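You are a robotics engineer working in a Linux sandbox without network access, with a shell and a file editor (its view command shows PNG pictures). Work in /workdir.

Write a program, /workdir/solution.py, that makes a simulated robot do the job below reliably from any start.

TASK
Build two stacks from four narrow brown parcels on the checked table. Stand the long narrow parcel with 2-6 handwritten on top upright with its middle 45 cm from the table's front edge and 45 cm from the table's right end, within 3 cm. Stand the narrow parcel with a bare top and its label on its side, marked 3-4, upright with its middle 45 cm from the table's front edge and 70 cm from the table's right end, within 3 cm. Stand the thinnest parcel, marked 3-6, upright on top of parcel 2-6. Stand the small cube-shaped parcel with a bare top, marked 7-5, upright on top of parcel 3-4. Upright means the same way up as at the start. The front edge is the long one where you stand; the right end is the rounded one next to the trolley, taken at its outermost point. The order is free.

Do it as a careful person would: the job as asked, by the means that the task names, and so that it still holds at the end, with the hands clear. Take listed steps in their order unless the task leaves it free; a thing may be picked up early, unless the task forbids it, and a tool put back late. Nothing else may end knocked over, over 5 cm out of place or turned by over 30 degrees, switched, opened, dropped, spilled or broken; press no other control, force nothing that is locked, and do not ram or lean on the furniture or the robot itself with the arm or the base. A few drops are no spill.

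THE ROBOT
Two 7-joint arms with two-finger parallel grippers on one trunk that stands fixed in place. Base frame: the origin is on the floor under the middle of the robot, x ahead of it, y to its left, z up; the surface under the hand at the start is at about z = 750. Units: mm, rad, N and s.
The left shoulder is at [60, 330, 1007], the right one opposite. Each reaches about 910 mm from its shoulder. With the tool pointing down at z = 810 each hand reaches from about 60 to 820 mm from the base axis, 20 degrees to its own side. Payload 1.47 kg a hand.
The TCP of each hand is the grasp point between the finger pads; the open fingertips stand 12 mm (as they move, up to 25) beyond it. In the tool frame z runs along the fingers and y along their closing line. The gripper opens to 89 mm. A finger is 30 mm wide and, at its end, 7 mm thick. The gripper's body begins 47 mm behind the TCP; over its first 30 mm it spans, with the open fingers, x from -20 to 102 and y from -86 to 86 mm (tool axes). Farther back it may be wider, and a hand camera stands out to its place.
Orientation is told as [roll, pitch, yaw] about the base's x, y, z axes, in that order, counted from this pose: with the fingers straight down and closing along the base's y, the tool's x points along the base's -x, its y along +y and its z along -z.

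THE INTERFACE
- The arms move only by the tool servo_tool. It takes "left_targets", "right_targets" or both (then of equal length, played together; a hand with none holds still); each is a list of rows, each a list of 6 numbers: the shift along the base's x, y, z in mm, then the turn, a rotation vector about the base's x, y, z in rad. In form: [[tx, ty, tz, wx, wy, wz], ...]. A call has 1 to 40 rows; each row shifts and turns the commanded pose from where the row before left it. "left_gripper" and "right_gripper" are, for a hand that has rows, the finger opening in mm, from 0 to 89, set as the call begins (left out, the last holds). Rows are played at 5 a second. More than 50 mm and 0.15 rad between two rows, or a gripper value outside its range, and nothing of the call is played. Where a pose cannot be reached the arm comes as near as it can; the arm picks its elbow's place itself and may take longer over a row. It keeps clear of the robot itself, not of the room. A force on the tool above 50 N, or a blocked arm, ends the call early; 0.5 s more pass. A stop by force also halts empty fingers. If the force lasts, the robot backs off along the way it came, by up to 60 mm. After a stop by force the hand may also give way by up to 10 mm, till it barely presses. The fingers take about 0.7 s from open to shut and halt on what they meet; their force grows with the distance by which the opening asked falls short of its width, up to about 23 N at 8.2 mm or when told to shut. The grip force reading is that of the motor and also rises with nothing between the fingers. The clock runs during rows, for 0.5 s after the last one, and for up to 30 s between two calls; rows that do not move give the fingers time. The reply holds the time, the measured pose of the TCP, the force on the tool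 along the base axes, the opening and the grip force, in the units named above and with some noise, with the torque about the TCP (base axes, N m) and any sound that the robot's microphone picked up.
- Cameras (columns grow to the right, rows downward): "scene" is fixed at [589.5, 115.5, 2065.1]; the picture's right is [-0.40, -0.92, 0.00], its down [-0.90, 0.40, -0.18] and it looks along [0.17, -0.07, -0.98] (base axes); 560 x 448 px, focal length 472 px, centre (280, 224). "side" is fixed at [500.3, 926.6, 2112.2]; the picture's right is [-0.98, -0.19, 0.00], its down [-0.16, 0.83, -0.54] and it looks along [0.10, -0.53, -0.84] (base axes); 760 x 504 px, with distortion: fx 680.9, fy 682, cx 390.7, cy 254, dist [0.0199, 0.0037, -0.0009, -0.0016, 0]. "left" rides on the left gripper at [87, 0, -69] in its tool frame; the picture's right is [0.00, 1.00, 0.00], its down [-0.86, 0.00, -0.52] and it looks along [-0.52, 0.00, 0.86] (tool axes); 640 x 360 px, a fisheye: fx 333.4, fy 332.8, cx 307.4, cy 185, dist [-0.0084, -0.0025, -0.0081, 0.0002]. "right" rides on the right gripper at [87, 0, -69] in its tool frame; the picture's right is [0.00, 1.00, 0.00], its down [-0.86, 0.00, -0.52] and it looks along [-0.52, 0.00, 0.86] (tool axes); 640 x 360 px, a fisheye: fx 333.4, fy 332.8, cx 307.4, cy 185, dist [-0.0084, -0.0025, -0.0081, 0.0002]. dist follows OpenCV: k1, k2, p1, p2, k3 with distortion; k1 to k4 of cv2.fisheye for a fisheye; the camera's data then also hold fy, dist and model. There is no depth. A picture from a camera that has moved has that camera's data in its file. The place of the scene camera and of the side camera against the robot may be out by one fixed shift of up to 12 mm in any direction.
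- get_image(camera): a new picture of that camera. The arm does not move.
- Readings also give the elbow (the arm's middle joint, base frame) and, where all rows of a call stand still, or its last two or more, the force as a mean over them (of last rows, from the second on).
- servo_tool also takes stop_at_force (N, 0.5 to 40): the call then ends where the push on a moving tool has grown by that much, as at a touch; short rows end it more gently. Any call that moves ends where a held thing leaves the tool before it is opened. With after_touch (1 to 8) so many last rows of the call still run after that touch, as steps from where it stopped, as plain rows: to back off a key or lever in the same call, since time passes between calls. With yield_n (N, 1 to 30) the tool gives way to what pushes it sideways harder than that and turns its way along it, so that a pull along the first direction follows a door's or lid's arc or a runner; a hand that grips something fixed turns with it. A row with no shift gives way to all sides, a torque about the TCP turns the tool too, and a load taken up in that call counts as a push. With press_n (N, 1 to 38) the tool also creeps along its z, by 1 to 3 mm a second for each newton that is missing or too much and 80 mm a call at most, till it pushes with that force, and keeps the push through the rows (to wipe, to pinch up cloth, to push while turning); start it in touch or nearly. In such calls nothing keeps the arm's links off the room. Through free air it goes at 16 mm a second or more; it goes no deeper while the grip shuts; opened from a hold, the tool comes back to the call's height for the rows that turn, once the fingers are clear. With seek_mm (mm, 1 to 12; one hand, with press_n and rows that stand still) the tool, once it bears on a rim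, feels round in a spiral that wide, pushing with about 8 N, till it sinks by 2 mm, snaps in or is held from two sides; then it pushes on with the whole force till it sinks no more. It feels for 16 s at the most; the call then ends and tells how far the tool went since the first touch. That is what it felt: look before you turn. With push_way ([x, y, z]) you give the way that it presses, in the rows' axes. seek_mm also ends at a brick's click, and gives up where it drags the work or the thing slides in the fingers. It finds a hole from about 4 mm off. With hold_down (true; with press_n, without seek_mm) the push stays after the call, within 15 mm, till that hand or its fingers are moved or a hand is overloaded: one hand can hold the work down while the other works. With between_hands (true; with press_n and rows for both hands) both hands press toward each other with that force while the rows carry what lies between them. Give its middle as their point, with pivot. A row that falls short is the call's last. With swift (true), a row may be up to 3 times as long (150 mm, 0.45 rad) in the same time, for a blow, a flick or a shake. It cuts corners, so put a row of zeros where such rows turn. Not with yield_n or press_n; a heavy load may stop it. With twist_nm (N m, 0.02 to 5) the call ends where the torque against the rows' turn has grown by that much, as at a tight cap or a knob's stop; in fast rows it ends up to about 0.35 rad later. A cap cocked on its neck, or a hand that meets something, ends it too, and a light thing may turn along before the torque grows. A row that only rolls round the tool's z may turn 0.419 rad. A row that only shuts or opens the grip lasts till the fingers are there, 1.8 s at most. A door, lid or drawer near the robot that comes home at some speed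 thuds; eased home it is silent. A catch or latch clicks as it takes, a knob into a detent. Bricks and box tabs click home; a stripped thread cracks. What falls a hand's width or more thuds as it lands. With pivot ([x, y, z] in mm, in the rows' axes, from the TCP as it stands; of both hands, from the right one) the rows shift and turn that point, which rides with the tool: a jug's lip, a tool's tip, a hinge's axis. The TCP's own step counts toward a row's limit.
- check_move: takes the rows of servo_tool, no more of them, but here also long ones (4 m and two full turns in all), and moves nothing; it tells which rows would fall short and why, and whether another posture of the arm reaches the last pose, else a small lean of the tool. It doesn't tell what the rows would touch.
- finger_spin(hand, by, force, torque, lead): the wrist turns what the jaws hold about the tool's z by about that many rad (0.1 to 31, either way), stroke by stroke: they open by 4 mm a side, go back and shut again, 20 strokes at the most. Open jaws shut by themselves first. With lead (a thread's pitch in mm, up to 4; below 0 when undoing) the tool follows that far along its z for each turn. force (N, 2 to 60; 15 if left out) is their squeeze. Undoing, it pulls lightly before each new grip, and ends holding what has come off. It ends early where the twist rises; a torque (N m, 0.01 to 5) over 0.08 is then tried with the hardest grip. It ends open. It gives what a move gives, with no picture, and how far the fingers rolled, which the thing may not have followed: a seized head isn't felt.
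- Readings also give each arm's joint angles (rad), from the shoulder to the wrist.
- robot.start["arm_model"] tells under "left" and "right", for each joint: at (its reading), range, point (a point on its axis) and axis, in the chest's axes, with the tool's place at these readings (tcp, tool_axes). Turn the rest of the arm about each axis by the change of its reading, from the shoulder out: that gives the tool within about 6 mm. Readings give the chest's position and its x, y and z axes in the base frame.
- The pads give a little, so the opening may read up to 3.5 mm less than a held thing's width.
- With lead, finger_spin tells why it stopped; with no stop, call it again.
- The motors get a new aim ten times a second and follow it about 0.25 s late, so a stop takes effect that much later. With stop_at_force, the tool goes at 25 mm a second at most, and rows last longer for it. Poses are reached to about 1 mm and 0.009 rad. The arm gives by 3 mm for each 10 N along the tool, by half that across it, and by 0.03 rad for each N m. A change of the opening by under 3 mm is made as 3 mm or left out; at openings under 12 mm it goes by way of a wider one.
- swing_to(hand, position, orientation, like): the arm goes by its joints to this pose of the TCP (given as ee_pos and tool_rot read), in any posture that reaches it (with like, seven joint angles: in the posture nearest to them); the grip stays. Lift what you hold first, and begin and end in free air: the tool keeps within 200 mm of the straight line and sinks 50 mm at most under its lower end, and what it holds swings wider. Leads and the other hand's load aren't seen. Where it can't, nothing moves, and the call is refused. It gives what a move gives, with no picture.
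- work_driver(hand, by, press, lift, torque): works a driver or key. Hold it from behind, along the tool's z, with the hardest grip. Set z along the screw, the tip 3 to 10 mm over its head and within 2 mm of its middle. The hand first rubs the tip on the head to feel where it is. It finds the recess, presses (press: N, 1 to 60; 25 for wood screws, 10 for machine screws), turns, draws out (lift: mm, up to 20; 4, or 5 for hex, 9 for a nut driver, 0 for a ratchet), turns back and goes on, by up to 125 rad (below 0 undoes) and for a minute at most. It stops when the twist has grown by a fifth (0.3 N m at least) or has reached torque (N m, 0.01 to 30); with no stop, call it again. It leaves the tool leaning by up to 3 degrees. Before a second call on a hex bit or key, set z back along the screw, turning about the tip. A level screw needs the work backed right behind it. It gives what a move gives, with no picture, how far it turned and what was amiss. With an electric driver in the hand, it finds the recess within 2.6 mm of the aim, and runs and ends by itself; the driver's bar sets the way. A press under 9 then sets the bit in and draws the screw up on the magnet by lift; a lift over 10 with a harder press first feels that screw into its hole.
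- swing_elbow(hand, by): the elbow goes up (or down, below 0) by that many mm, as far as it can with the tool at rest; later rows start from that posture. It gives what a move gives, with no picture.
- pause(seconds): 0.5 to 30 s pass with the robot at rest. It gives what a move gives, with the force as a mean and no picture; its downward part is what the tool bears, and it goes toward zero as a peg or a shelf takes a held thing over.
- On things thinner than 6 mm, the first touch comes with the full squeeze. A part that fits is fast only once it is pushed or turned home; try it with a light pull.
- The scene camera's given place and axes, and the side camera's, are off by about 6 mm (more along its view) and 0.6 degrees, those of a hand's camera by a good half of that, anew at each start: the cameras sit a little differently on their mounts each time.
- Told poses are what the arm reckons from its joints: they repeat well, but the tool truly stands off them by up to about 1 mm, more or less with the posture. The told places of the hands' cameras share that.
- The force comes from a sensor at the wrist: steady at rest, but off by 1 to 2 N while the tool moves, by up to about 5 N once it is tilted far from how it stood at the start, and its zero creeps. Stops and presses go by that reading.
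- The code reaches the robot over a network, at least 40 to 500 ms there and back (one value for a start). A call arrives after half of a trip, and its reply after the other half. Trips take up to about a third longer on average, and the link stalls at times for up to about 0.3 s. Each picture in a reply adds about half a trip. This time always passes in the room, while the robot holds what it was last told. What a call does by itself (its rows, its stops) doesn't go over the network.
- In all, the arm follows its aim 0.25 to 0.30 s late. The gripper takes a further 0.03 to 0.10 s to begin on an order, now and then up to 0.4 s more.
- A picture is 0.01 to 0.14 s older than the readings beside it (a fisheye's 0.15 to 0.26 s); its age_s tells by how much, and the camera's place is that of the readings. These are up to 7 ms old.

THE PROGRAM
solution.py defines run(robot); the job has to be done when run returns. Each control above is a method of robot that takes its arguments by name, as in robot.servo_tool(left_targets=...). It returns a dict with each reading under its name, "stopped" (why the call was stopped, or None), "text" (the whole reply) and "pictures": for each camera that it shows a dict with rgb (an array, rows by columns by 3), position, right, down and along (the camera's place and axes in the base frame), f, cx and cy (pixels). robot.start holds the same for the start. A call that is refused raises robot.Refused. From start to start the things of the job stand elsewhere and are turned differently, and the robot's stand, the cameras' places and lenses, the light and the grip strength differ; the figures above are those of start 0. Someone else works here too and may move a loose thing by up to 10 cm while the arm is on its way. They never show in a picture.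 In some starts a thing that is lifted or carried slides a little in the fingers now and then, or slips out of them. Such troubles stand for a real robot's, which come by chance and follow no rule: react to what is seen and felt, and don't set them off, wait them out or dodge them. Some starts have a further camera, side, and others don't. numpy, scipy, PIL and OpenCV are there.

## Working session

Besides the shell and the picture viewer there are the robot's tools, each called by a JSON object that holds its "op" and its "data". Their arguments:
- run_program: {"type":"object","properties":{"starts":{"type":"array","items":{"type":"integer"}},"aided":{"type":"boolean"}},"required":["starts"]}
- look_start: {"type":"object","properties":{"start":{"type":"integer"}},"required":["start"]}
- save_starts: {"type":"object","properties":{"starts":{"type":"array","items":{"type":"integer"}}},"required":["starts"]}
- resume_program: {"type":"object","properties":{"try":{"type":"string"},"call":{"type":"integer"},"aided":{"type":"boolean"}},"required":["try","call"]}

Start 0 reads:
clock: 0.0
left_ee_pos: [347.7, 181.0, 1125.3]
left_tool_rot: [0.002, 0.002, -0.002]
left_force: [0.0, 0.0, 0.0]
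left_ft_torque: [0.0, 0.0, 0.0]
left_width: 89.0
left_finger_force: 0.2
left_joint angles: [0.894, -0.524, -0.288, 2.049, -0.143, 1.6, -2.505]
left_elbow: [6.7, 420.0, 1286.2]
right_ee_pos: [372.2, -122.2, 1155.1]
right_tool_rot: [0.0, 0.002, -0.002]
right_force: [0.0, 0.0, 0.0]
right_ft_torque: [0.0, 0.0, 0.0]
right_width: 89.0
right_finger_force: 0.0
right_joint angles: [0.969, -0.319, -0.297, 1.806, -0.091, 1.642, -2.461]
right_elbow: [47.1, -374.9, 1301.1]
chest position: [0.1, 0.0, 1007.1]
chest axes: [[1.0, -0.0002, 0.0], [0.0002, 1.0, 0.0], [0.0, 0.0, 1.0]]
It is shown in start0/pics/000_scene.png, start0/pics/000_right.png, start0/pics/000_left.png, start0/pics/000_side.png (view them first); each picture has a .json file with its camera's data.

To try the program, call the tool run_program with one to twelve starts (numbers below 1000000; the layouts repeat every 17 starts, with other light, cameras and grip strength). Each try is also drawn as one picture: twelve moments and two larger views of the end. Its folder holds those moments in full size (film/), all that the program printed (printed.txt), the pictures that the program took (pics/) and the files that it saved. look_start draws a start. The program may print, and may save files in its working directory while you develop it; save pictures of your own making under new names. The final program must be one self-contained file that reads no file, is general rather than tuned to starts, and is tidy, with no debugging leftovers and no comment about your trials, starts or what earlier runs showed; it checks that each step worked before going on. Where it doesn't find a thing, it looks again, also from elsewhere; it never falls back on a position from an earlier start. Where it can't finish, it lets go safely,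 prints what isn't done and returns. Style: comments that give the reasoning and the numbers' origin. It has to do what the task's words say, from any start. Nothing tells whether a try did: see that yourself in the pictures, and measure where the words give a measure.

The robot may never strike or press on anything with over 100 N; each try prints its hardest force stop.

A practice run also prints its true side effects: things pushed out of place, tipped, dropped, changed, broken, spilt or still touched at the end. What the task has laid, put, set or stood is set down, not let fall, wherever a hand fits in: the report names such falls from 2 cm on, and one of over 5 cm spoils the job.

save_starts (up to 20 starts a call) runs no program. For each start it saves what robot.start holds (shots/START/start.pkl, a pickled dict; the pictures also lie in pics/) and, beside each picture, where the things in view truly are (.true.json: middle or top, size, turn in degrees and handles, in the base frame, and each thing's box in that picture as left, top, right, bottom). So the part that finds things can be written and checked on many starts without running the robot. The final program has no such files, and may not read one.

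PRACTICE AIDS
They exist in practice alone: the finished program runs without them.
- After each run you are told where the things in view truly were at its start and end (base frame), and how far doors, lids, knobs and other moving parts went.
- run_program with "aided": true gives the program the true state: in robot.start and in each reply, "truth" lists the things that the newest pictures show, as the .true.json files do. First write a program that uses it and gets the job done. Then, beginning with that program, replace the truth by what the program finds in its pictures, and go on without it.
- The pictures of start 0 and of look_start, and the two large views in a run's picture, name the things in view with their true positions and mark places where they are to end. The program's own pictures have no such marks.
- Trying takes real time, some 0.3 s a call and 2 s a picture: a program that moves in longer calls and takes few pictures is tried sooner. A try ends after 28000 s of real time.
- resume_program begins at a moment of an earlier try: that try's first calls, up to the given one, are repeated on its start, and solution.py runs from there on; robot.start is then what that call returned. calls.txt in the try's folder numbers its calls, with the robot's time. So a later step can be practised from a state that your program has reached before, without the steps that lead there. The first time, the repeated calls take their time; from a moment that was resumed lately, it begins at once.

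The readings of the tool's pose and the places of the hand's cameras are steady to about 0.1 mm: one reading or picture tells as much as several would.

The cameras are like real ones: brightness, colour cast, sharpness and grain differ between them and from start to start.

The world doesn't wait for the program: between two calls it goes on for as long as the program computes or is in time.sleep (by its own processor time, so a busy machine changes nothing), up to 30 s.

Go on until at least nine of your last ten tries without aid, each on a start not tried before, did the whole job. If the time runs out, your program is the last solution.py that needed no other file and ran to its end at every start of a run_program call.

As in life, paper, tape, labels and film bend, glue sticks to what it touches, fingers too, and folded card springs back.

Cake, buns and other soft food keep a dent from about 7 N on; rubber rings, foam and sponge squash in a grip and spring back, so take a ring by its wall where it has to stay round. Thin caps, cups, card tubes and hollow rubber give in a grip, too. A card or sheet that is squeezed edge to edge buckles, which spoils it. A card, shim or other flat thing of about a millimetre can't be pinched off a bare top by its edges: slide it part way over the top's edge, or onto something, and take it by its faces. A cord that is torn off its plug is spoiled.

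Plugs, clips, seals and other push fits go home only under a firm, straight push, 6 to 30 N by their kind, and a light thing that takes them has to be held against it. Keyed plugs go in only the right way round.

```bash
cd /workdir; ls -laR . | head -60; cat start0/pics/*.json; nproc; free -g; python3 -V; pip list 2>/dev/null
```

```text
.:
total 16
drwxr-xr-x  4 agent agent 4096 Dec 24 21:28 .
drwxr-xr-x 22 root  root  4096 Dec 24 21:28 ..
drwxr-xr-x  2 agent agent 4096 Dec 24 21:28 pics
drwxr-xr-x  3 agent agent 4096 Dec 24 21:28 start0

./pics:
total 8
drwxr-xr-x 2 agent agent 4096 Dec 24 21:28 .
drwxr-xr-x 4 agent agent 4096 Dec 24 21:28 ..

./start0:
total 12
drwxr-xr-x 3 agent agent 4096 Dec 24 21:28 .
drwxr-xr-x 4 agent agent 4096 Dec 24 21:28 ..
drwxr-xr-x 2 agent agent 4096 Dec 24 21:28 pics

./start0/pics:
total 1576
drwxr-xr-x 2 agent agent   4096 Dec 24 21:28 .
drwxr-xr-x 3 agent agent   4096 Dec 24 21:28 ..
-rw-r--r-- 1 agent agent    266 Jan  1  1970 000_left.json
-rw-r--r-- 1 agent agent 314553 Jan  1  1970 000_left.png
-rw-r--r-- 1 agent agent    274 Jan  1  1970 000_right.json
-rw-r--r-- 1 agent agent 338922 Jan  1  1970 000_right.png
-rw-r--r-- 1 agent agent    196 Jan  1  1970 000_scene.json
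-rw-r--r-- 1 agent agent 383700 Jan  1  1970 000_scene.png
-rw-r--r-- 1 agent agent    276 Jan  1  1970 000_side.json
-rw-r--r-- 1 agent agent 544968 Jan  1  1970 000_side.png
{"position": [262.1, 180.3, 1194.3], "right": [0.001, 1.0, 0.0023], "down": [0.856, -0.0021, 0.517], "along": [0.517, 0.0015, -0.856], "f": 333.4, "cx": 307.4, "cy": 185.0, "fy": 332.8, "dist": [-0.0084, -0.0025, -0.0081, 0.0002], "model": "fisheye", "age_s": 0.224}{"position": [285.0, -120.9, 1224.6], "right": [0.0011, 1.0, -0.0001], "down": [0.8568, -0.0008, 0.5157], "along": [0.5157, -0.0006, -0.8568], "f": 333.4, "cx": 307.4, "cy": 185.0, "fy": 332.8, "dist": [-0.0084, -0.0025, -0.0081, 0.0002], "model": "fisheye", "age_s": 0.248}{"position": [589.5, 115.5, 2065.1], "right": [-0.4025, -0.9154, 0.0], "down": [-0.9002, 0.3958, -0.1815], "along": [0.1661, -0.073, -0.9834], "f": 472.1, "cx": 280.0, "cy": 224.0, "age_s": 0.022}{"position": [500.3, 926.6, 2112.2], "right": [-0.9827, -0.1852, 0.0], "down": [-0.1559, 0.8273, -0.5396], "along": [0.0999, -0.5303, -0.8419], "f": 680.9, "cx": 390.7, "cy": 254.0, "fy": 682.0, "dist": [0.0199, 0.0037, -0.0009, -0.0016, 0], "model": "radial", "age_s": 0.036}2
               total        used        free      shared  buff/cache   available
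Mem:               3           0           3           0           0           3
Swap:              0           0           0
Python 3.13.15
```

View /workdir/start0/pics/000_scene.png

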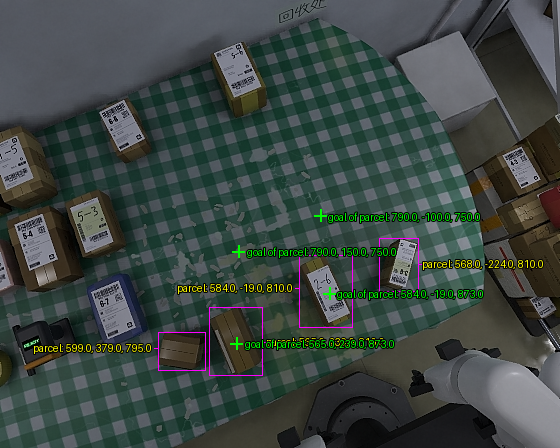

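View /workdir/start0/pics/000_side.png

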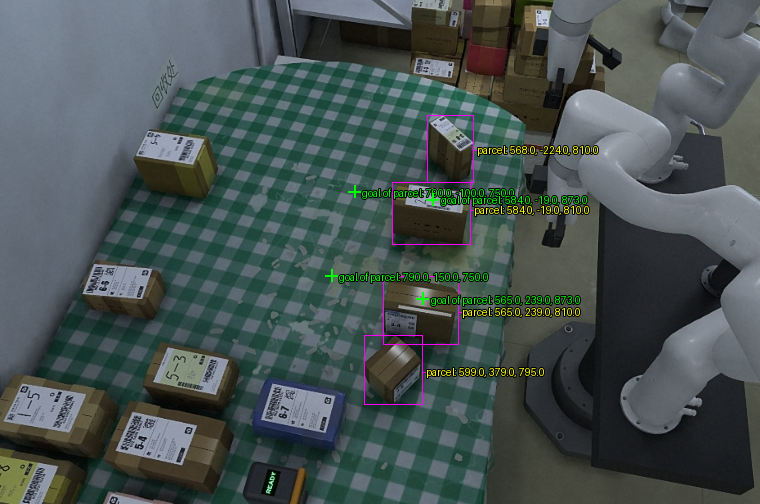

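View /workdir/start0/pics/000_left.png

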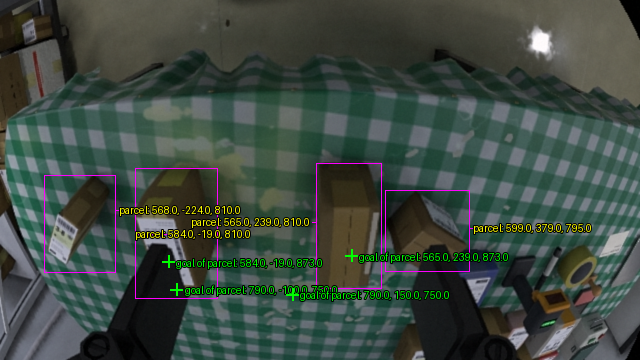

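View /workdir/start0/pics/000_right.png

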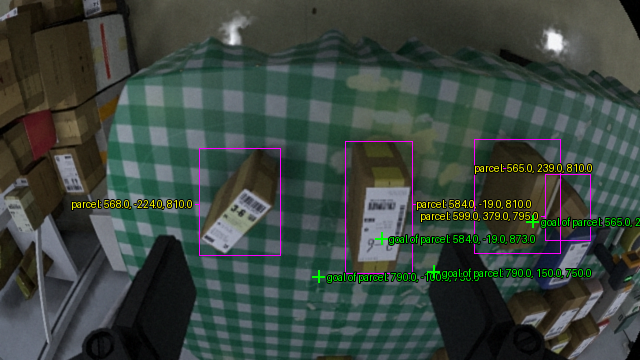

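{"op": "save_starts", "data": {"starts": [0,1,2,3,4,5,6,7,8,9,10,11,12,13,14,15,16]}}

```text
shots/0: start.pkl, pics/000_scene.true.json, pics/000_right.true.json, pics/000_left.true.json, pics/000_side.true.json
shots/1: start.pkl, pics/000_scene.true.json, pics/000_right.true.json, pics/000_left.true.json, pics/000_side.true.json
shots/2: start.pkl, pics/000_scene.true.json, pics/000_right.true.json, pics/000_left.true.json, pics/000_side.true.json
shots/3: start.pkl, pics/000_scene.true.json, pics/000_right.true.json, pics/000_left.true.json, pics/000_side.true.json
shots/4: start.pkl, pics/000_scene.true.json, pics/000_right.true.json, pics/000_left.true.json, pics/000_side.true.json
shots/5: start.pkl, pics/000_scene.true.json, pics/000_right.true.json, pics/000_left.true.json, pics/000_side.true.json
shots/6: start.pkl, pics/000_scene.true.json, pics/000_right.true.json, pics/000_left.true.json, pics/000_side.true.json
shots/7: start.pkl, pics/000_scene.true.json, pics/000_right.true.json, pics/000_left.true.json, pics/000_side.true.json
shots/8: start.pkl, pics/000_scene.true.json, pics/000_right.true.json, pics/000_left.true.json, pics/000_side.true.json
shots/9: start.pkl, pics/000_scene.true.json, pics/000_right.true.json, pics/000_left.true.json, pics/000_side.true.json
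shots/10: start.pkl, pics/000_scene.true.json, pics/000_right.true.json, pics/000_left.true.json, pics/000_side.true.json
shots/11: start.pkl, pics/000_scene.true.json, pics/000_right.true.json, pics/000_left.true.json, pics/000_side.true.json
shots/12: start.pkl, pics/000_scene.true.json, pics/000_right.true.json, pics/000_left.true.json, pics/000_side.true.json
shots/13: start.pkl, pics/000_scene.true.json, pics/000_right.true.json, pics/000_left.true.json, pics/000_side.true.json
shots/14: start.pkl, pics/000_scene.true.json, pics/000_right.true.json, pics/000_left.true.json, pics/000_side.true.json
shots/15: start.pkl, pics/000_scene.true.json, pics/000_right.true.json, pics/000_left.true.json, pics/000_side.true.json
shots/16: start.pkl, pics/000_scene.true.json, pics/000_right.true.json, pics/000_left.true.json, pics/000_side.true.json
```

```bash
cd /workdir; python3 -c "
import numpy, scipy, cv2, PIL
print(numpy.__version__, scipy.__version__, cv2.__version__, PIL.__version__)
import importlib
for m in ['matplotlib','sklearn','skimage','torch','numba']:
    try:
        importlib.import_module(m); print(m,'ok')
    except Exception as e: print(m,'no')
"
```

```text
2.3.5 1.16.1 4.12.0 12.3.0
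matplotlib no
sklearn no
skimage no
torch no
numba no
```

```bash
cd /workdir; ls shots/1/pics; cat shots/0/pics/000_scene.true.json; echo; python3 -c "
import pickle
s=pickle.load(open('shots/0/start.pkl','rb'))
for k,v in s.items():
    if k=='pictures':
        for c,p in v.items(): print(c,{a:(b if a!='rgb' else b.shape) for a,b in p.items()})
    else: print(k,':',v)
"
```

```text
000_left.json
000_left.png
000_left.true.json
000_right.json
000_right.png
000_right.true.json
000_scene.json
000_scene.png
000_scene.true.json
000_side.json
000_side.png
000_side.true.json
{"time_s": 0.0, "things": [{"name": "parcel", "centre": [584.0, -19.0, 810.0], "size": [70.0, 170.0, 120.0], "yaw": -90.0, "tilt": 0, "foot_top_z": [750.0, 870.0], "box": [299, 255, 352, 327]}, {"name": "sorting table", "top": [960.0, 60.0, 750.0], "size": [840.0, 600.0], "yaw": -90.0}, {"name": "parcel", "centre": [565.0, 239.0, 810.0], "size": [79.0, 149.0, 120.0], "yaw": -90.0, "tilt": 0, "foot_top_z": [750.0, 870.0], "box": [209, 307, 262, 375]}, {"name": "parcel", "centre": [568.0, -224.0, 810.0], "size": [122.0, 48.0, 120.0], "yaw": -43.0, "tilt": 0, "foot_top_z": [750.0, 870.0], "box": [379, 238, 418, 291]}, {"name": "parcel", "centre": [599.0, 379.0, 795.0], "size": [81.0, 94.0, 90.0], "yaw": -33.0, "tilt": 0, "foot_top_z": [750.0, 840.0], "box": [158, 332, 205, 370]}]}
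stopped : None
text : clock: 0.0
left_ee_pos: [347.7, 181.0, 1125.3]
left_tool_rot: [0.002, 0.002, -0.002]
left_force: [0.0, 0.0, 0.0]
left_ft_torque: [0.0, 0.0, 0.0]
left_width: 89.0
left_finger_force: 0.2
left_joint angles: [0.894, -0.524, -0.288, 2.049, -0.143, 1.6, -2.505]
left_elbow: [6.7, 420.0, 1286.2]
right_ee_pos: [372.2, -122.2, 1155.1]
right_tool_rot: [0.0, 0.002, -0.002]
right_force: [0.0, 0.0, 0.0]
right_ft_torque: [0.0, 0.0, 0.0]
right_width: 89.0
right_finger_force: 0.0
right_joint angles: [0.969, -0.319, -0.297, 1.806, -0.091, 1.642, -2.461]
right_elbow: [47.1, -374.9, 1301.1]
chest position: [0.1, 0.0, 1007.1]
chest axes: [[1.0, -0.0002, 0.0], [0.0002, 1.0, 0.0], [0.0, 0.0, 1.0]]
clock : 0.0
left_ee_pos : [347.7, 181.0, 1125.3]
left_tool_rot : [0.002, 0.002, -0.002]
left_force : [0.0, 0.0, 0.0]
left_ft_torque : [0.0, 0.0, 0.0]
left_width : 89.0
left_finger_force : 0.2
left_joint angles : [0.894, -0.524, -0.288, 2.049, -0.143, 1.6, -2.505]
left_elbow : [6.7, 420.0, 1286.2]
right_ee_pos : [372.2, -122.2, 1155.1]
right_tool_rot : [0.0, 0.002, -0.002]
right_force : [0.0, 0.0, 0.0]
right_ft_torque : [0.0, 0.0, 0.0]
right_width : 89.0
right_finger_force : 0.0
right_joint angles : [0.969, -0.319, -0.297, 1.806, -0.091, 1.642, -2.461]
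right_elbow : [47.1, -374.9, 1301.1]
chest position : [0.1, 0.0, 1007.1]
chest axes : [[1.0, -0.0002, 0.0], [0.0002, 1.0, 0.0], [0.0, 0.0, 1.0]]
scene {'position': array([ 589.5,  115.5, 2065.1]), 'right': array([-0.4025, -0.9154,  0.    ]), 'down': array([-0.9002,  0.3958, -0.1815]), 'along': array([ 0.1661, -0.073 , -0.9834]), 'f': 472.1, 'cx': 280.0, 'cy': 224.0, 'age_s': 0.022, 'rgb': (448, 560, 3)}
right {'position': array([ 285. , -120.9, 1224.6]), 'right': array([ 1.1e-03,  1.0e+00, -1.0e-04]), 'down': array([ 8.568e-01, -8.000e-04,  5.157e-01]), 'along': array([ 5.157e-01, -6.000e-04, -8.568e-01]), 'f': 333.4, 'cx': 307.4, 'cy': 185.0, 'fy': 332.8, 'dist': array([-0.0084, -0.0025, -0.0081,  0.0002]), 'model': 'fisheye', 'age_s': 0.248, 'rgb': (360, 640, 3)}
left {'position': array([ 262.1,  180.3, 1194.3]), 'right': array([0.001 , 1.    , 0.0023]), 'down': array([ 0.856 , -0.0021,  0.517 ]), 'along': array([ 0.517 ,  0.0015, -0.856 ]), 'f': 333.4, 'cx': 307.4, 'cy': 185.0, 'fy': 332.8, 'dist': array([-0.0084, -0.0025, -0.0081,  0.0002]), 'model': 'fisheye', 'age_s': 0.224, 'rgb': (360, 640, 3)}
side {'position': array([ 500.3,  926.6, 2112.2]), 'right': array([-0.9827, -0.1852,  0.    ]), 'down': array([-0.1559,  0.8273, -0.5396]), 'along': array([ 0.0999, -0.5303, -0.8419]), 'f': 680.9, 'cx': 390.7, 'cy': 254.0, 'fy': 682.0, 'dist': array([ 0.0199,  0.0037, -0.0009, -0.0016,  0.    ]), 'model': 'radial', 'age_s': 0.036, 'rgb': (504, 760, 3)}
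arm_model : {'left': {'at': [0.89396, -0.5243, -0.28868, 2.04849, -0.14399, 1.60064, -2.50455], 'range': [[-3.05433, 3.05433], [-2.02458, 2.05949], [-3.05433, 3.05433], [-0.05236, 3.15905], [-3.05433, 3.05433], [-1.65806, 3.10669], [-3.05433, 3.05433]], 'point': [[60.0, 330.0, 0.0], [60.0, 330.0, 0.0], [-31.9, 444.3, 253.7], [7.1, 419.7, 278.8], [286.9, 225.9, 365.1], [286.9, 225.9, 365.1], [347.8, 180.8, 268.0]], 'axis': [[0.0, 0.0, -1.0], [0.7796, 0.6263, 0.0], [0.3135, -0.3902, -0.8657], [0.593, 0.7925, -0.1425], [-0.8028, 0.5956, -0.0281], [0.5958, 0.8031, 0.0009], [0.0009, -0.0018, 1.0]], 'slides': [False, False, False, False, False, False, False], 'tcp': [347.7, 181.1, 118.2], 'tool_axes': [[-1.0, 0.0012, 0.0009], [0.0012, 1.0, 0.0018], [-0.0009, 0.0018, -1.0]]}, 'right': {'at': [0.96901, -0.31957, -0.29723, 1.80659, -0.09146, 1.64323, -2.46074], 'range': [[-3.05433, 3.05433], [-2.02458, 2.05949], [-3.05433, 3.05433], [-0.05236, 3.15905], [-3.05433, 3.05433], [-1.65806, 3.10669], [-3.05433, 3.05433]], 'point': [[60.0, -330.0, 0.0], [60.0, -330.0, 0.0], [7.9, -405.9, 278.2], [47.6, -375.3, 293.9], [313.6, -169.6, 395.0], [313.6, -169.6, 395.0], [372.5, -121.9, 297.8]], 'axis': [[0.0, 0.0, 1.0], [-0.8243, 0.5661, 0.0], [-0.1778, -0.2589, 0.9494], [-0.6307, 0.7705, 0.092], [0.776, 0.6268, 0.0703], [-0.6284, 0.7779, 0.0009], [-0.0021, -0.0006, -1.0]], 'slides': [False, False, False, False, False, False, False], 'tcp': [372.2, -122.0, 148.0], 'tool_axes': [[-1.0, 0.0013, 0.0021], [0.0013, 1.0, -0.0006], [-0.0021, -0.0006, -1.0]]}}
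```

```bash
cd /workdir; cat > show_truth.py <<'E'
import json,pickle,sys,glob,os
for s in sorted(int(d) for d in os.listdir('shots')):
    st=pickle.load(open(f'shots/{s}/start.pkl','rb'))
    print('==',s,st['left_ee_pos'],st['left_tool_rot'],st['right_ee_pos'],st['right_tool_rot'],list(st['pictures']),st['pictures']['scene']['position'],st['pictures']['scene']['f'],st['pictures']['left']['f'],st['chest position'])
    t=json.load(open(f'shots/{s}/pics/000_scene.true.json'))
    for th in t['things']:
        print('   ',th['name'],th.get('centre',th.get('top')),th['size'],th['yaw'],th.get('box'))
E
python3 show_truth.py
python3 -c "
import cv2,numpy as np
ims=[cv2.imread(f'shots/{s}/pics/000_scene.png') for s in range(17)]
print([i.shape for i in ims])
for k in range(3):
    sub=[cv2.resize(i,(560,448)) for i in ims[k*6:k*6+6]]
    while len(sub)<6: sub.append(sub[0]*0)
    cv2.imwrite(f'/tmp/sc{k}.png',np.vstack([np.hstack(sub[:3]),np.hstack(sub[3:])]))
"
```

```text
== 0 [347.7, 181.0, 1125.3] [0.002, 0.002, -0.002] [372.2, -122.2, 1155.1] [0.0, 0.002, -0.002] ['scene', 'right', 'left', 'side'] [ 589.5  115.5 2065.1] 472.1 333.4 [0.1, 0.0, 1007.1]
    parcel [584.0, -19.0, 810.0] [70.0, 170.0, 120.0] -90.0 [299, 255, 352, 327]
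    sorting table [960.0, 60.0, 750.0] [840.0, 600.0] -90.0 None
    parcel [565.0, 239.0, 810.0] [79.0, 149.0, 120.0] -90.0 [209, 307, 262, 375]
    parcel [568.0, -224.0, 810.0] [122.0, 48.0, 120.0] -43.0 [379, 238, 418, 291]
    parcel [599.0, 379.0, 795.0] [81.0, 94.0, 90.0] -33.0 [158, 332, 205, 370]
== 1 [357.8, 159.0, 1140.0] [0.0, 0.002, 0.0] [382.3, -84.6, 1168.7] [0.0, 0.0, 0.0] ['scene', 'right', 'left', 'side'] [ 375.4  269.4 2013.1] 451.7 333.4 [-0.2, 0.1, 1007.0]
    parcel [496.0, -4.0, 810.0] [70.0, 170.0, 120.0] -90.0 [259, 219, 325, 278]
    sorting table [910.0, 60.0, 750.0] [840.0, 600.0] -90.0 None
    parcel [544.0, 192.0, 810.0] [79.0, 149.0, 120.0] -90.0 [204, 273, 269, 331]
    parcel [530.0, -287.0, 810.0] [122.0, 48.0, 120.0] 180.0 [308, 138, 354, 186]
    parcel [485.0, 365.0, 795.0] [81.0, 94.0, 90.0] -106.0 [196, 349, 246, 399]
== 2 [358.5, 158.0, 1145.5] [0.0, 0.0, 0.0] [365.6, -139.1, 1138.8] [-0.001, 0.0, 0.0] ['scene', 'right', 'left', 'side'] [ 595.5  -49.4 2074. ] 430.9 333.4 [0.1, 0.0, 1007.0]
    parcel [527.0, -69.0, 810.0] [70.0, 170.0, 120.0] -90.0 [277, 241, 326, 303]
    sorting table [910.0, 60.0, 750.0] [840.0, 600.0] -90.0 None
    parcel [506.0, 214.0, 810.0] [79.0, 149.0, 120.0] -90.0 [193, 296, 245, 357]
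    parcel [512.0, -201.0, 810.0] [122.0, 48.0, 120.0] 171.0 [327, 231, 361, 277]
    parcel [496.0, 370.0, 795.0] [81.0, 94.0, 90.0] 131.0 [153, 333, 198, 376]
== 3 [359.3, 155.9, 1090.7] [0.0, 0.0, 0.0] [346.4, -182.5, 1150.9] [0.0, 0.0, 0.0] ['scene', 'right', 'left', 'side'] [ 775.1  196.4 2079. ] 424.8 333.4 [0.0, -0.0, 1006.9]
    parcel [612.0, -127.0, 810.0] [70.0, 170.0, 120.0] -90.0 [242, 157, 302, 210]
    sorting table [960.0, 10.0, 750.0] [840.0, 600.0] -90.0 None
    parcel [539.0, 135.0, 810.0] [79.0, 149.0, 120.0] -90.0 [310, 220, 368, 269]
    parcel [584.0, -287.0, 810.0] [122.0, 48.0, 120.0] -24.0 [233, 120, 275, 152]
    parcel [597.0, 269.0, 795.0] [81.0, 94.0, 90.0] 174.0 [325, 273, 366, 313]
== 4 [358.4, 157.9, 1102.4] [0.0, 0.0, 0.0] [378.6, -97.5, 1167.4] [-0.002, 0.0, 0.0] ['scene', 'right', 'left', 'side'] [1045.9   27.3 2066.8] 386.8 333.4 [0.0, 0.1, 1006.9]
    parcel [612.0, -37.0, 810.0] [70.0, 170.0, 120.0] -90.0 [217, 145, 249, 206]
    sorting table [1010.0, 60.0, 750.0] [840.0, 600.0] -90.0 None
    parcel [641.0, 132.0, 810.0] [79.0, 149.0, 120.0] -90.0 [269, 146, 301, 201]
    parcel [622.0, -184.0, 810.0] [122.0, 48.0, 120.0] 36.0 [170, 166, 212, 208]
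    parcel [590.0, 406.0, 795.0] [81.0, 94.0, 90.0] 69.0 [343, 127, 373, 164]
== 5 [342.8, 190.1, 1176.0] [-0.001, 0.0, 0.0] [383.0, -82.9, 1146.6] [0.0, 0.0, -0.002] ['scene', 'right', 'left', 'side'] [ 559.4  406.7 2030.1] 419.4 333.4 [-0.0, 0.0, 1007.0]
    parcel [540.0, 32.0, 810.0] [70.0, 170.0, 120.0] -90.0 [258, 217, 317, 251]
    sorting table [960.0, 110.0, 750.0] [840.0, 600.0] -90.0 None
    parcel [598.0, 229.0, 810.0] [79.0, 149.0, 120.0] -90.0 [238, 282, 293, 316]
    parcel [599.0, -143.0, 810.0] [122.0, 48.0, 120.0] -140.0 [249, 157, 290, 204]
    parcel [566.0, 436.0, 795.0] [81.0, 94.0, 90.0] -37.0 [253, 353, 296, 401]
== 6 [357.7, 159.9, 1108.3] [0.0, 0.0, 0.0] [365.7, -140.0, 1168.8] [0.0, 0.0, 0.0] ['scene', 'right', 'left', 'side'] [ 736.4  126.5 2080.9] 423.9 333.4 [-0.0, 0.0, 1007.1]
    parcel [569.0, -156.0, 810.0] [70.0, 170.0, 120.0] -90.0 [238, 151, 296, 207]
    sorting table [960.0, 60.0, 750.0] [840.0, 600.0] -90.0 None
    parcel [575.0, 163.0, 810.0] [79.0, 149.0, 120.0] -90.0 [302, 239, 359, 289]
    parcel [580.0, -276.0, 810.0] [122.0, 48.0, 120.0] 147.0 [220, 136, 263, 165]
    parcel [526.0, 338.0, 795.0] [81.0, 94.0, 90.0] -129.0 [360, 288, 398, 317]
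== 7 [351.5, 172.2, 1175.8] [0.0, -0.002, -0.002] [379.4, -99.1, 1103.3] [0.001, 0.0, 0.0] ['scene', 'right', 'left', 'side'] [ 632.7  359.6 2023.4] 445.6 333.4 [-0.0, -0.0, 1007.0]
    parcel [612.0, -24.0, 810.0] [70.0, 170.0, 120.0] -90.0 [244, 199, 307, 238]
    sorting table [960.0, 60.0, 750.0] [840.0, 600.0] -90.0 None
    parcel [590.0, 141.0, 810.0] [79.0, 149.0, 120.0] -90.0 [261, 255, 319, 295]
    parcel [568.0, -244.0, 810.0] [122.0, 48.0, 120.0] -60.0 [265, 121, 301, 174]
    parcel [579.0, 423.0, 795.0] [81.0, 94.0, 90.0] 32.0 [283, 358, 330, 408]
== 8 [364.8, 141.7, 1182.0] [0.0, 0.0, -0.004] [359.5, -154.9, 1113.4] [0.002, 0.0, -0.002] ['scene', 'right', 'left', 'side'] [ 618.1  169.  2041. ] 415.0 333.4 [0.2, 0.1, 1007.2]
    parcel [610.0, -171.0, 810.0] [70.0, 170.0, 120.0] -90.0 [307, 162, 371, 215]
    sorting table [960.0, 10.0, 750.0] [840.0, 600.0] -90.0 None
    parcel [614.0, 88.0, 810.0] [79.0, 149.0, 120.0] -90.0 [269, 241, 326, 289]
    parcel [598.0, -340.0, 810.0] [122.0, 48.0, 120.0] -15.0 [344, 119, 389, 166]
    parcel [585.0, 339.0, 795.0] [81.0, 94.0, 90.0] -179.0 [247, 326, 285, 371]
== 9 [410.6, 214.5, 1155.6] [0.0, -0.002, 0.002] [363.4, -145.2, 1190.5] [0.0, 0.0, 0.0] ['scene', 'right', 'left', 'side'] [ 421.2   74.5 2012.5] 475.4 333.4 [-0.1, -0.0, 1007.1]
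    parcel [580.0, -33.0, 810.0] [70.0, 170.0, 120.0] -90.0 [288, 240, 328, 316]
    sorting table [960.0, 10.0, 750.0] [840.0, 600.0] -90.0 None
    parcel [586.0, 153.0, 810.0] [79.0, 149.0, 120.0] -90.0 [212, 254, 254, 322]
    parcel [564.0, -266.0, 810.0] [122.0, 48.0, 120.0] 54.0 [369, 248, 429, 291]
    parcel [573.0, 374.0, 795.0] [81.0, 94.0, 90.0] 90.0 [126, 286, 169, 330]
== 10 [325.3, 217.9, 1157.9] [0.0, 0.0, 0.0] [378.8, -98.6, 1182.4] [0.0, -0.002, 0.0] ['scene', 'right', 'left', 'side'] [ 700.7   96.1 2092.7] 435.9 333.4 [0.1, 0.3, 1007.1]
    parcel [604.0, -33.0, 810.0] [70.0, 170.0, 120.0] -90.0 [307, 253, 337, 316]
    sorting table [1010.0, 60.0, 750.0] [840.0, 600.0] -90.0 None
    parcel [620.0, 182.0, 810.0] [79.0, 149.0, 120.0] -90.0 [231, 255, 262, 309]
    parcel [610.0, -209.0, 810.0] [122.0, 48.0, 120.0] 178.0 [369, 257, 395, 302]
    parcel [569.0, 349.0, 795.0] [81.0, 94.0, 90.0] 44.0 [168, 279, 214, 323]
== 11 [356.5, 163.1, 1105.9] [-0.002, 0.0, 0.0] [355.4, -162.9, 1171.1] [0.002, 0.0, 0.0] ['scene', 'right', 'left', 'side'] [ 428.5 -211.7 1979.8] 532.5 333.4 [0.1, 0.2, 1007.1]
    parcel [609.0, -25.0, 810.0] [70.0, 170.0, 120.0] -90.0 [214, 202, 278, 289]
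    sorting table [960.0, 10.0, 750.0] [840.0, 600.0] -90.0 None
    parcel [607.0, 130.0, 810.0] [79.0, 149.0, 120.0] -90.0 [153, 174, 220, 256]
    parcel [589.0, -280.0, 810.0] [122.0, 48.0, 120.0] 57.0 [320, 276, 371, 339]
    parcel [601.0, 374.0, 795.0] [81.0, 94.0, 90.0] -60.0 [75, 147, 121, 197]
== 12 [406.0, 221.7, 1102.0] [0.0, 0.0, 0.0] [357.6, -159.0, 1195.4] [0.0, 0.0, 0.0] ['scene', 'right', 'left', 'side'] [ 378.8  113.7 2017.6] 467.8 333.4 [-0.1, -0.1, 1007.0]
    parcel [559.0, -140.0, 810.0] [70.0, 170.0, 120.0] -90.0 [327, 216, 375, 292]
    sorting table [910.0, 60.0, 750.0] [840.0, 600.0] -90.0 None
    parcel [527.0, 123.0, 810.0] [79.0, 149.0, 120.0] -90.0 [232, 257, 276, 326]
    parcel [548.0, -281.0, 810.0] [122.0, 48.0, 120.0] -101.0 [375, 230, 434, 260]
    parcel [569.0, 344.0, 795.0] [81.0, 94.0, 90.0] 46.0 [141, 274, 193, 323]
== 13 [328.7, 212.7, 1186.8] [0.0, 0.0, 0.0] [377.2, -103.3, 1186.9] [0.0, 0.0, 0.0] ['scene', 'right', 'left', 'side'] [ 473.8  237.4 2057.5] 393.8 333.4 [0.1, 0.1, 1007.1]
    parcel [503.0, -104.0, 810.0] [70.0, 170.0, 120.0] -90.0 [300, 162, 358, 214]
    sorting table [910.0, 110.0, 750.0] [840.0, 600.0] -90.0 None
    parcel [485.0, 181.0, 810.0] [79.0, 149.0, 120.0] -90.0 [259, 242, 312, 289]
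    parcel [536.0, -254.0, 810.0] [122.0, 48.0, 120.0] -95.0 [325, 121, 363, 169]
    parcel [541.0, 391.0, 795.0] [81.0, 94.0, 90.0] -32.0 [214, 295, 254, 333]
== 14 [330.5, 209.7, 1184.3] [0.0, 0.0, 0.0] [374.1, -116.6, 1142.4] [0.0, 0.0, 0.0] ['scene', 'right', 'left', 'side'] [ 529.   304.3 2037.8] 478.0 333.4 [-0.0, 0.0, 1007.0]
    parcel [564.0, -79.0, 810.0] [70.0, 170.0, 120.0] -90.0 [268, 170, 338, 221]
    sorting table [960.0, 60.0, 750.0] [840.0, 600.0] -90.0 None
    parcel [542.0, 194.0, 810.0] [79.0, 149.0, 120.0] -90.0 [252, 274, 318, 322]
    parcel [593.0, -309.0, 810.0] [122.0, 48.0, 120.0] -22.0 [289, 89, 335, 142]
    parcel [544.0, 379.0, 795.0] [81.0, 94.0, 90.0] -142.0 [243, 348, 288, 397]
== 15 [330.1, 210.5, 1135.6] [0.0, 0.002, 0.0] [368.3, -133.0, 1111.7] [0.0, 0.0, 0.0] ['scene', 'right', 'left', 'side'] [ 364.5  163.3 2002.8] 495.3 333.4 [-0.0, -0.1, 1007.1]
    parcel [555.0, -52.0, 810.0] [70.0, 170.0, 120.0] -90.0 [337, 227, 382, 307]
    sorting table [910.0, 110.0, 750.0] [840.0, 600.0] -90.0 None
    parcel [542.0, 200.0, 810.0] [79.0, 149.0, 120.0] -90.0 [234, 250, 275, 321]
    parcel [539.0, -204.0, 810.0] [122.0, 48.0, 120.0] 12.0 [397, 235, 447, 295]
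    parcel [509.0, 404.0, 795.0] [81.0, 94.0, 90.0] -2.0 [149, 292, 196, 331]
== 16 [366.0, 139.6, 1194.0] [0.0, 0.0, 0.0] [357.7, -158.4, 1142.2] [0.002, 0.0, 0.0] ['scene', 'right', 'left', 'side'] [ 782.1  320.5 2042.7] 482.6 333.4 [0.0, 0.1, 1007.0]
    parcel [560.0, -65.0, 810.0] [70.0, 170.0, 120.0] -90.0 [286, 138, 355, 189]
    sorting table [960.0, 10.0, 750.0] [840.0, 600.0] -90.0 None
    parcel [597.0, 140.0, 810.0] [79.0, 149.0, 120.0] -90.0 [296, 215, 361, 263]
    parcel [573.0, -245.0, 810.0] [122.0, 48.0, 120.0] 56.0 [282, 75, 313, 136]
    parcel [608.0, 298.0, 795.0] [81.0, 94.0, 90.0] -20.0 [323, 279, 359, 319]
[(448, 560, 3), (448, 560, 3), (448, 560, 3), (448, 560, 3), (448, 560, 3), (448, 560, 3), (448, 560, 3), (448, 560, 3), (448, 560, 3), (448, 560, 3), (448, 560, 3), (448, 560, 3), (448, 560, 3), (448, 560, 3), (448, 560, 3), (448, 560, 3), (448, 560, 3)]
```

View /tmp/sc0.png

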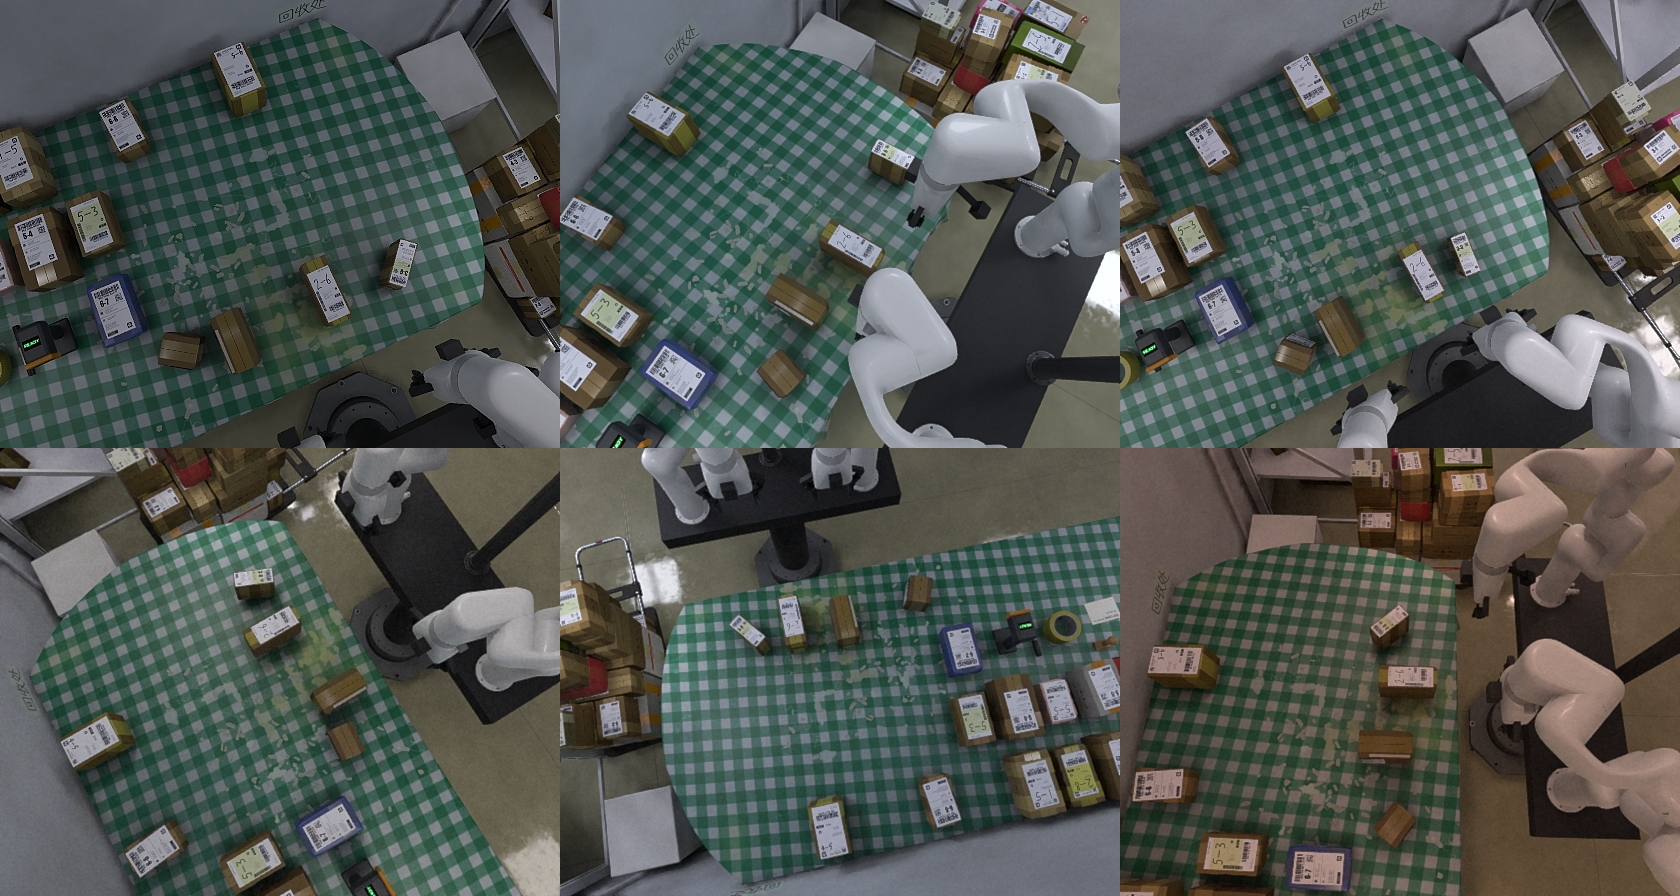

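View /tmp/sc1.png

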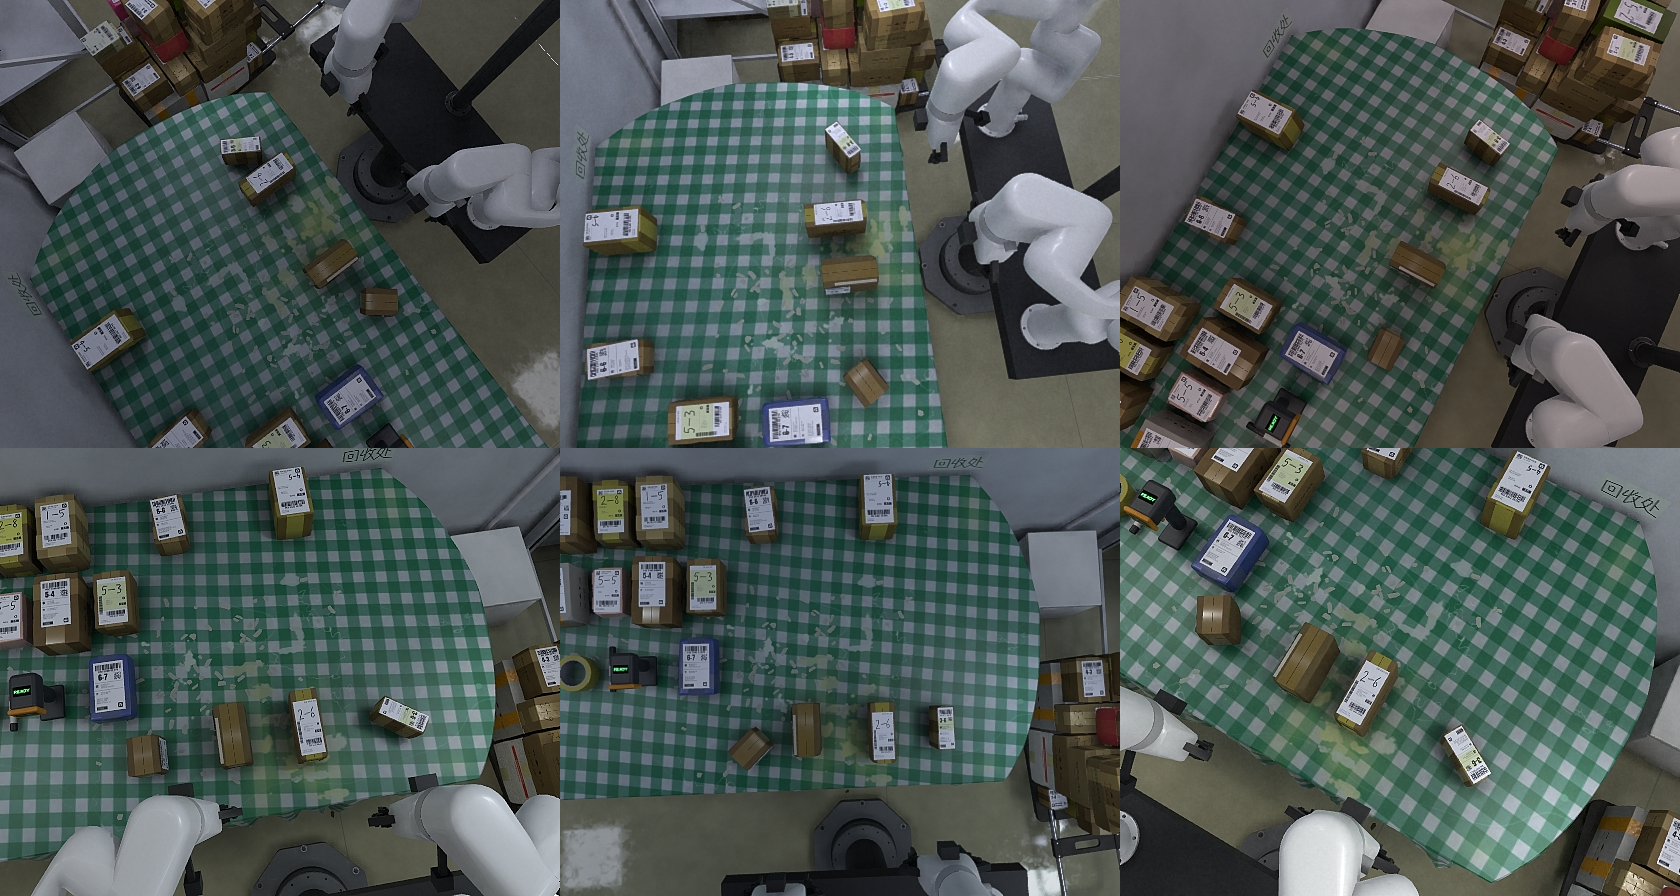

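View /tmp/sc2.png

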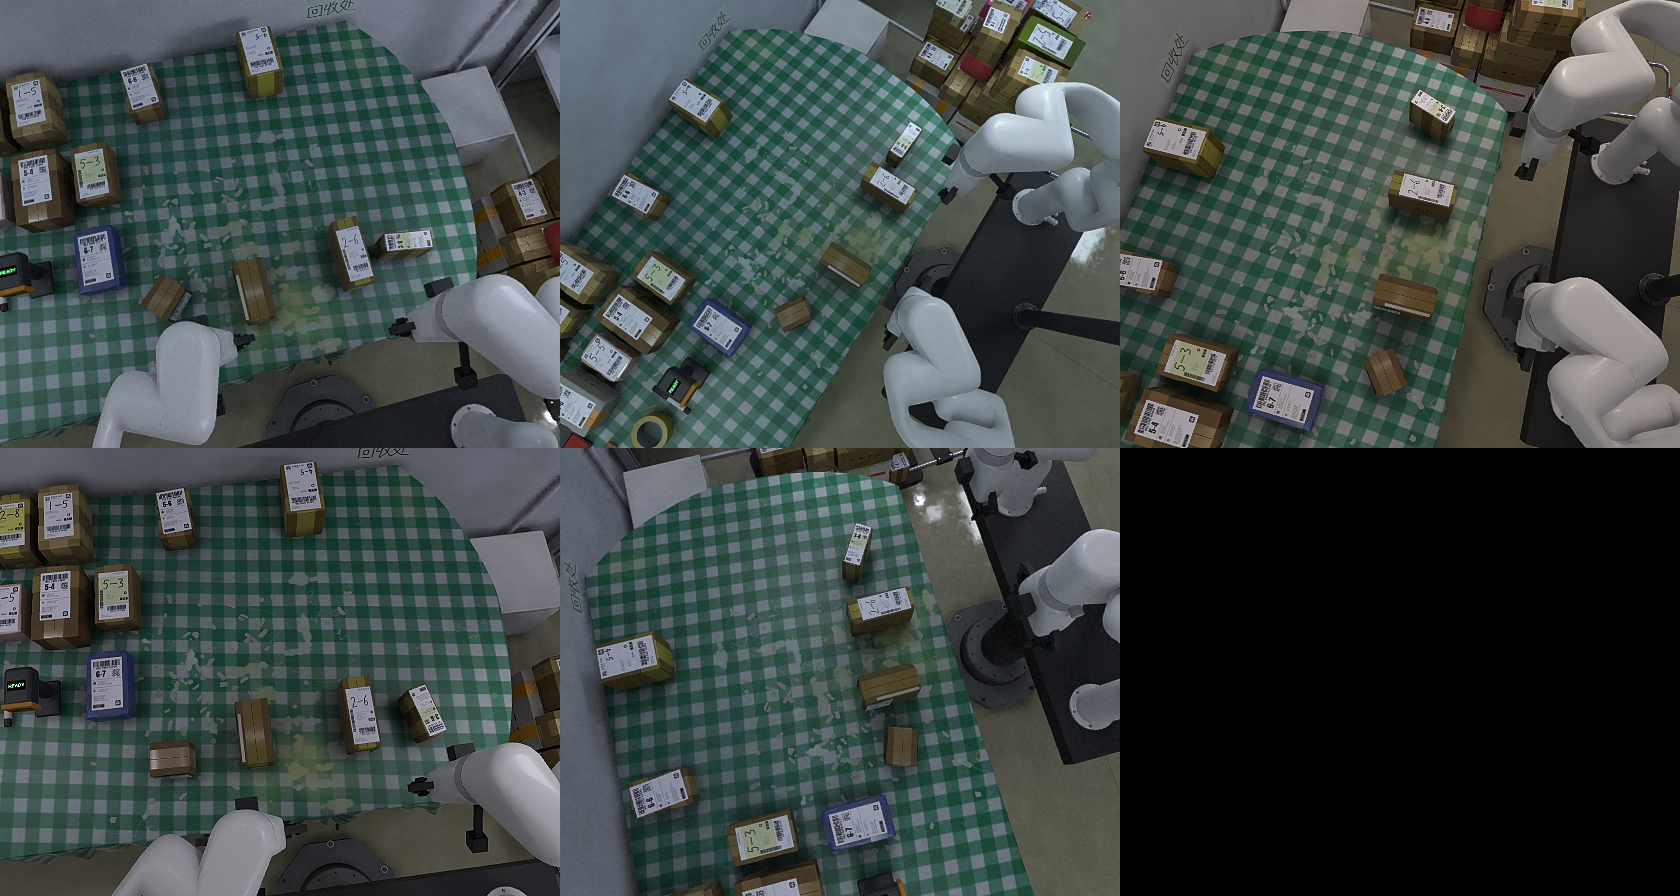

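```bash
cd /workdir; python3 -c "
import cv2,numpy as np
rows=[]
for s in [1,3,5,8]:
    rows.append(np.hstack([cv2.imread(f'shots/{s}/pics/000_{c}.png') for c in ['right','left']]))
cv2.imwrite('/tmp/h.png',np.vstack(rows))
im=cv2.imread('shots/0/pics/000_left.png'); cv2.imwrite('/tmp/l0.png',cv2.resize(im,None,fx=2.5,fy=2.5,interpolation=cv2.INTER_CUBIC))
"; for s in 1 5 9; do cat shots/$s/pics/000_left.json; echo; cat shots/$s/pics/000_right.json; echo;  cat shots/$s/pics/000_side.json; echo; done
```

```text
{"position": [270.3, 158.8, 1209.4], "right": [-0.0004, 1.0, -0.0001], "down": [0.8565, 0.0003, 0.5162], "along": [0.5162, 0.0002, -0.8565], "f": 333.4, "cx": 307.4, "cy": 185.0, "fy": 332.8, "dist": [-0.0084, -0.0025, -0.0081, 0.0002], "model": "fisheye", "age_s": 0.224}
{"position": [296.8, -84.3, 1238.2], "right": [-0.0005, 1.0, -0.0005], "down": [0.8559, 0.0007, 0.5172], "along": [0.5172, -0.0002, -0.8559], "f": 333.4, "cx": 307.4, "cy": 185.0, "fy": 332.8, "dist": [-0.0084, -0.0025, -0.0081, 0.0002], "model": "fisheye", "age_s": 0.161}
{"position": [203.6, 828.4, 1588.0], "right": [-0.9314, -0.3639, 0.0], "down": [-0.2426, 0.6209, -0.7454], "along": [0.2713, -0.6943, -0.6666], "f": 594.7, "cx": 390.7, "cy": 254.0, "fy": 595.6, "dist": [0.0199, 0.0037, -0.0009, -0.0016, 0], "model": "radial", "age_s": 0.014}
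{"position": [255.4, 189.3, 1245.0], "right": [0.0007, 1.0, -0.0016], "down": [0.856, 0.0003, 0.5169], "along": [0.5169, -0.0017, -0.856], "f": 333.4, "cx": 307.4, "cy": 185.0, "fy": 332.8, "dist": [-0.0084, -0.0025, -0.0081, 0.0002], "model": "fisheye", "age_s": 0.238}
{"position": [296.8, -82.1, 1215.9], "right": [0.002, 1.0, 0.0002], "down": [0.8556, -0.0018, 0.5177], "along": [0.5177, -0.0008, -0.8556], "f": 333.4, "cx": 307.4, "cy": 185.0, "fy": 332.8, "dist": [-0.0084, -0.0025, -0.0081, 0.0002], "model": "fisheye", "age_s": 0.232}
{"position": [1137.9, 872.7, 2174.5], "right": [-0.9163, 0.4004, 0.0], "down": [0.3218, 0.7366, -0.5949], "along": [-0.2382, -0.5451, -0.8038], "f": 680.9, "cx": 390.7, "cy": 254.0, "fy": 682.0, "dist": [0.0199, 0.0037, -0.0009, -0.0016, 0], "model": "radial", "age_s": 0.05}
{"position": [324.7, 214.4, 1224.8], "right": [-0.0022, 1.0, 0.0014], "down": [0.8554, 0.0012, 0.5179], "along": [0.5179, 0.0023, -0.8554], "f": 333.4, "cx": 307.4, "cy": 185.0, "fy": 332.8, "dist": [-0.0084, -0.0025, -0.0081, 0.0002], "model": "fisheye", "age_s": 0.193}
{"position": [276.0, -145.6, 1259.7], "right": [-0.0014, 1.0, 0.0011], "down": [0.8558, 0.0006, 0.5173], "along": [0.5173, 0.0016, -0.8558], "f": 333.4, "cx": 307.4, "cy": 185.0, "fy": 332.8, "dist": [-0.0084, -0.0025, -0.0081, 0.0002], "model": "fisheye", "age_s": 0.23}
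{"position": [597.3, -752.7, 1747.6], "right": [0.9636, -0.2673, 0.0], "down": [-0.2013, -0.7258, -0.6578], "along": [0.1758, 0.6339, -0.7532], "f": 602.1, "cx": 390.7, "cy": 254.0, "fy": 603.0, "dist": [0.0199, 0.0037, -0.0009, -0.0016, 0], "model": "radial", "age_s": 0.049}
```

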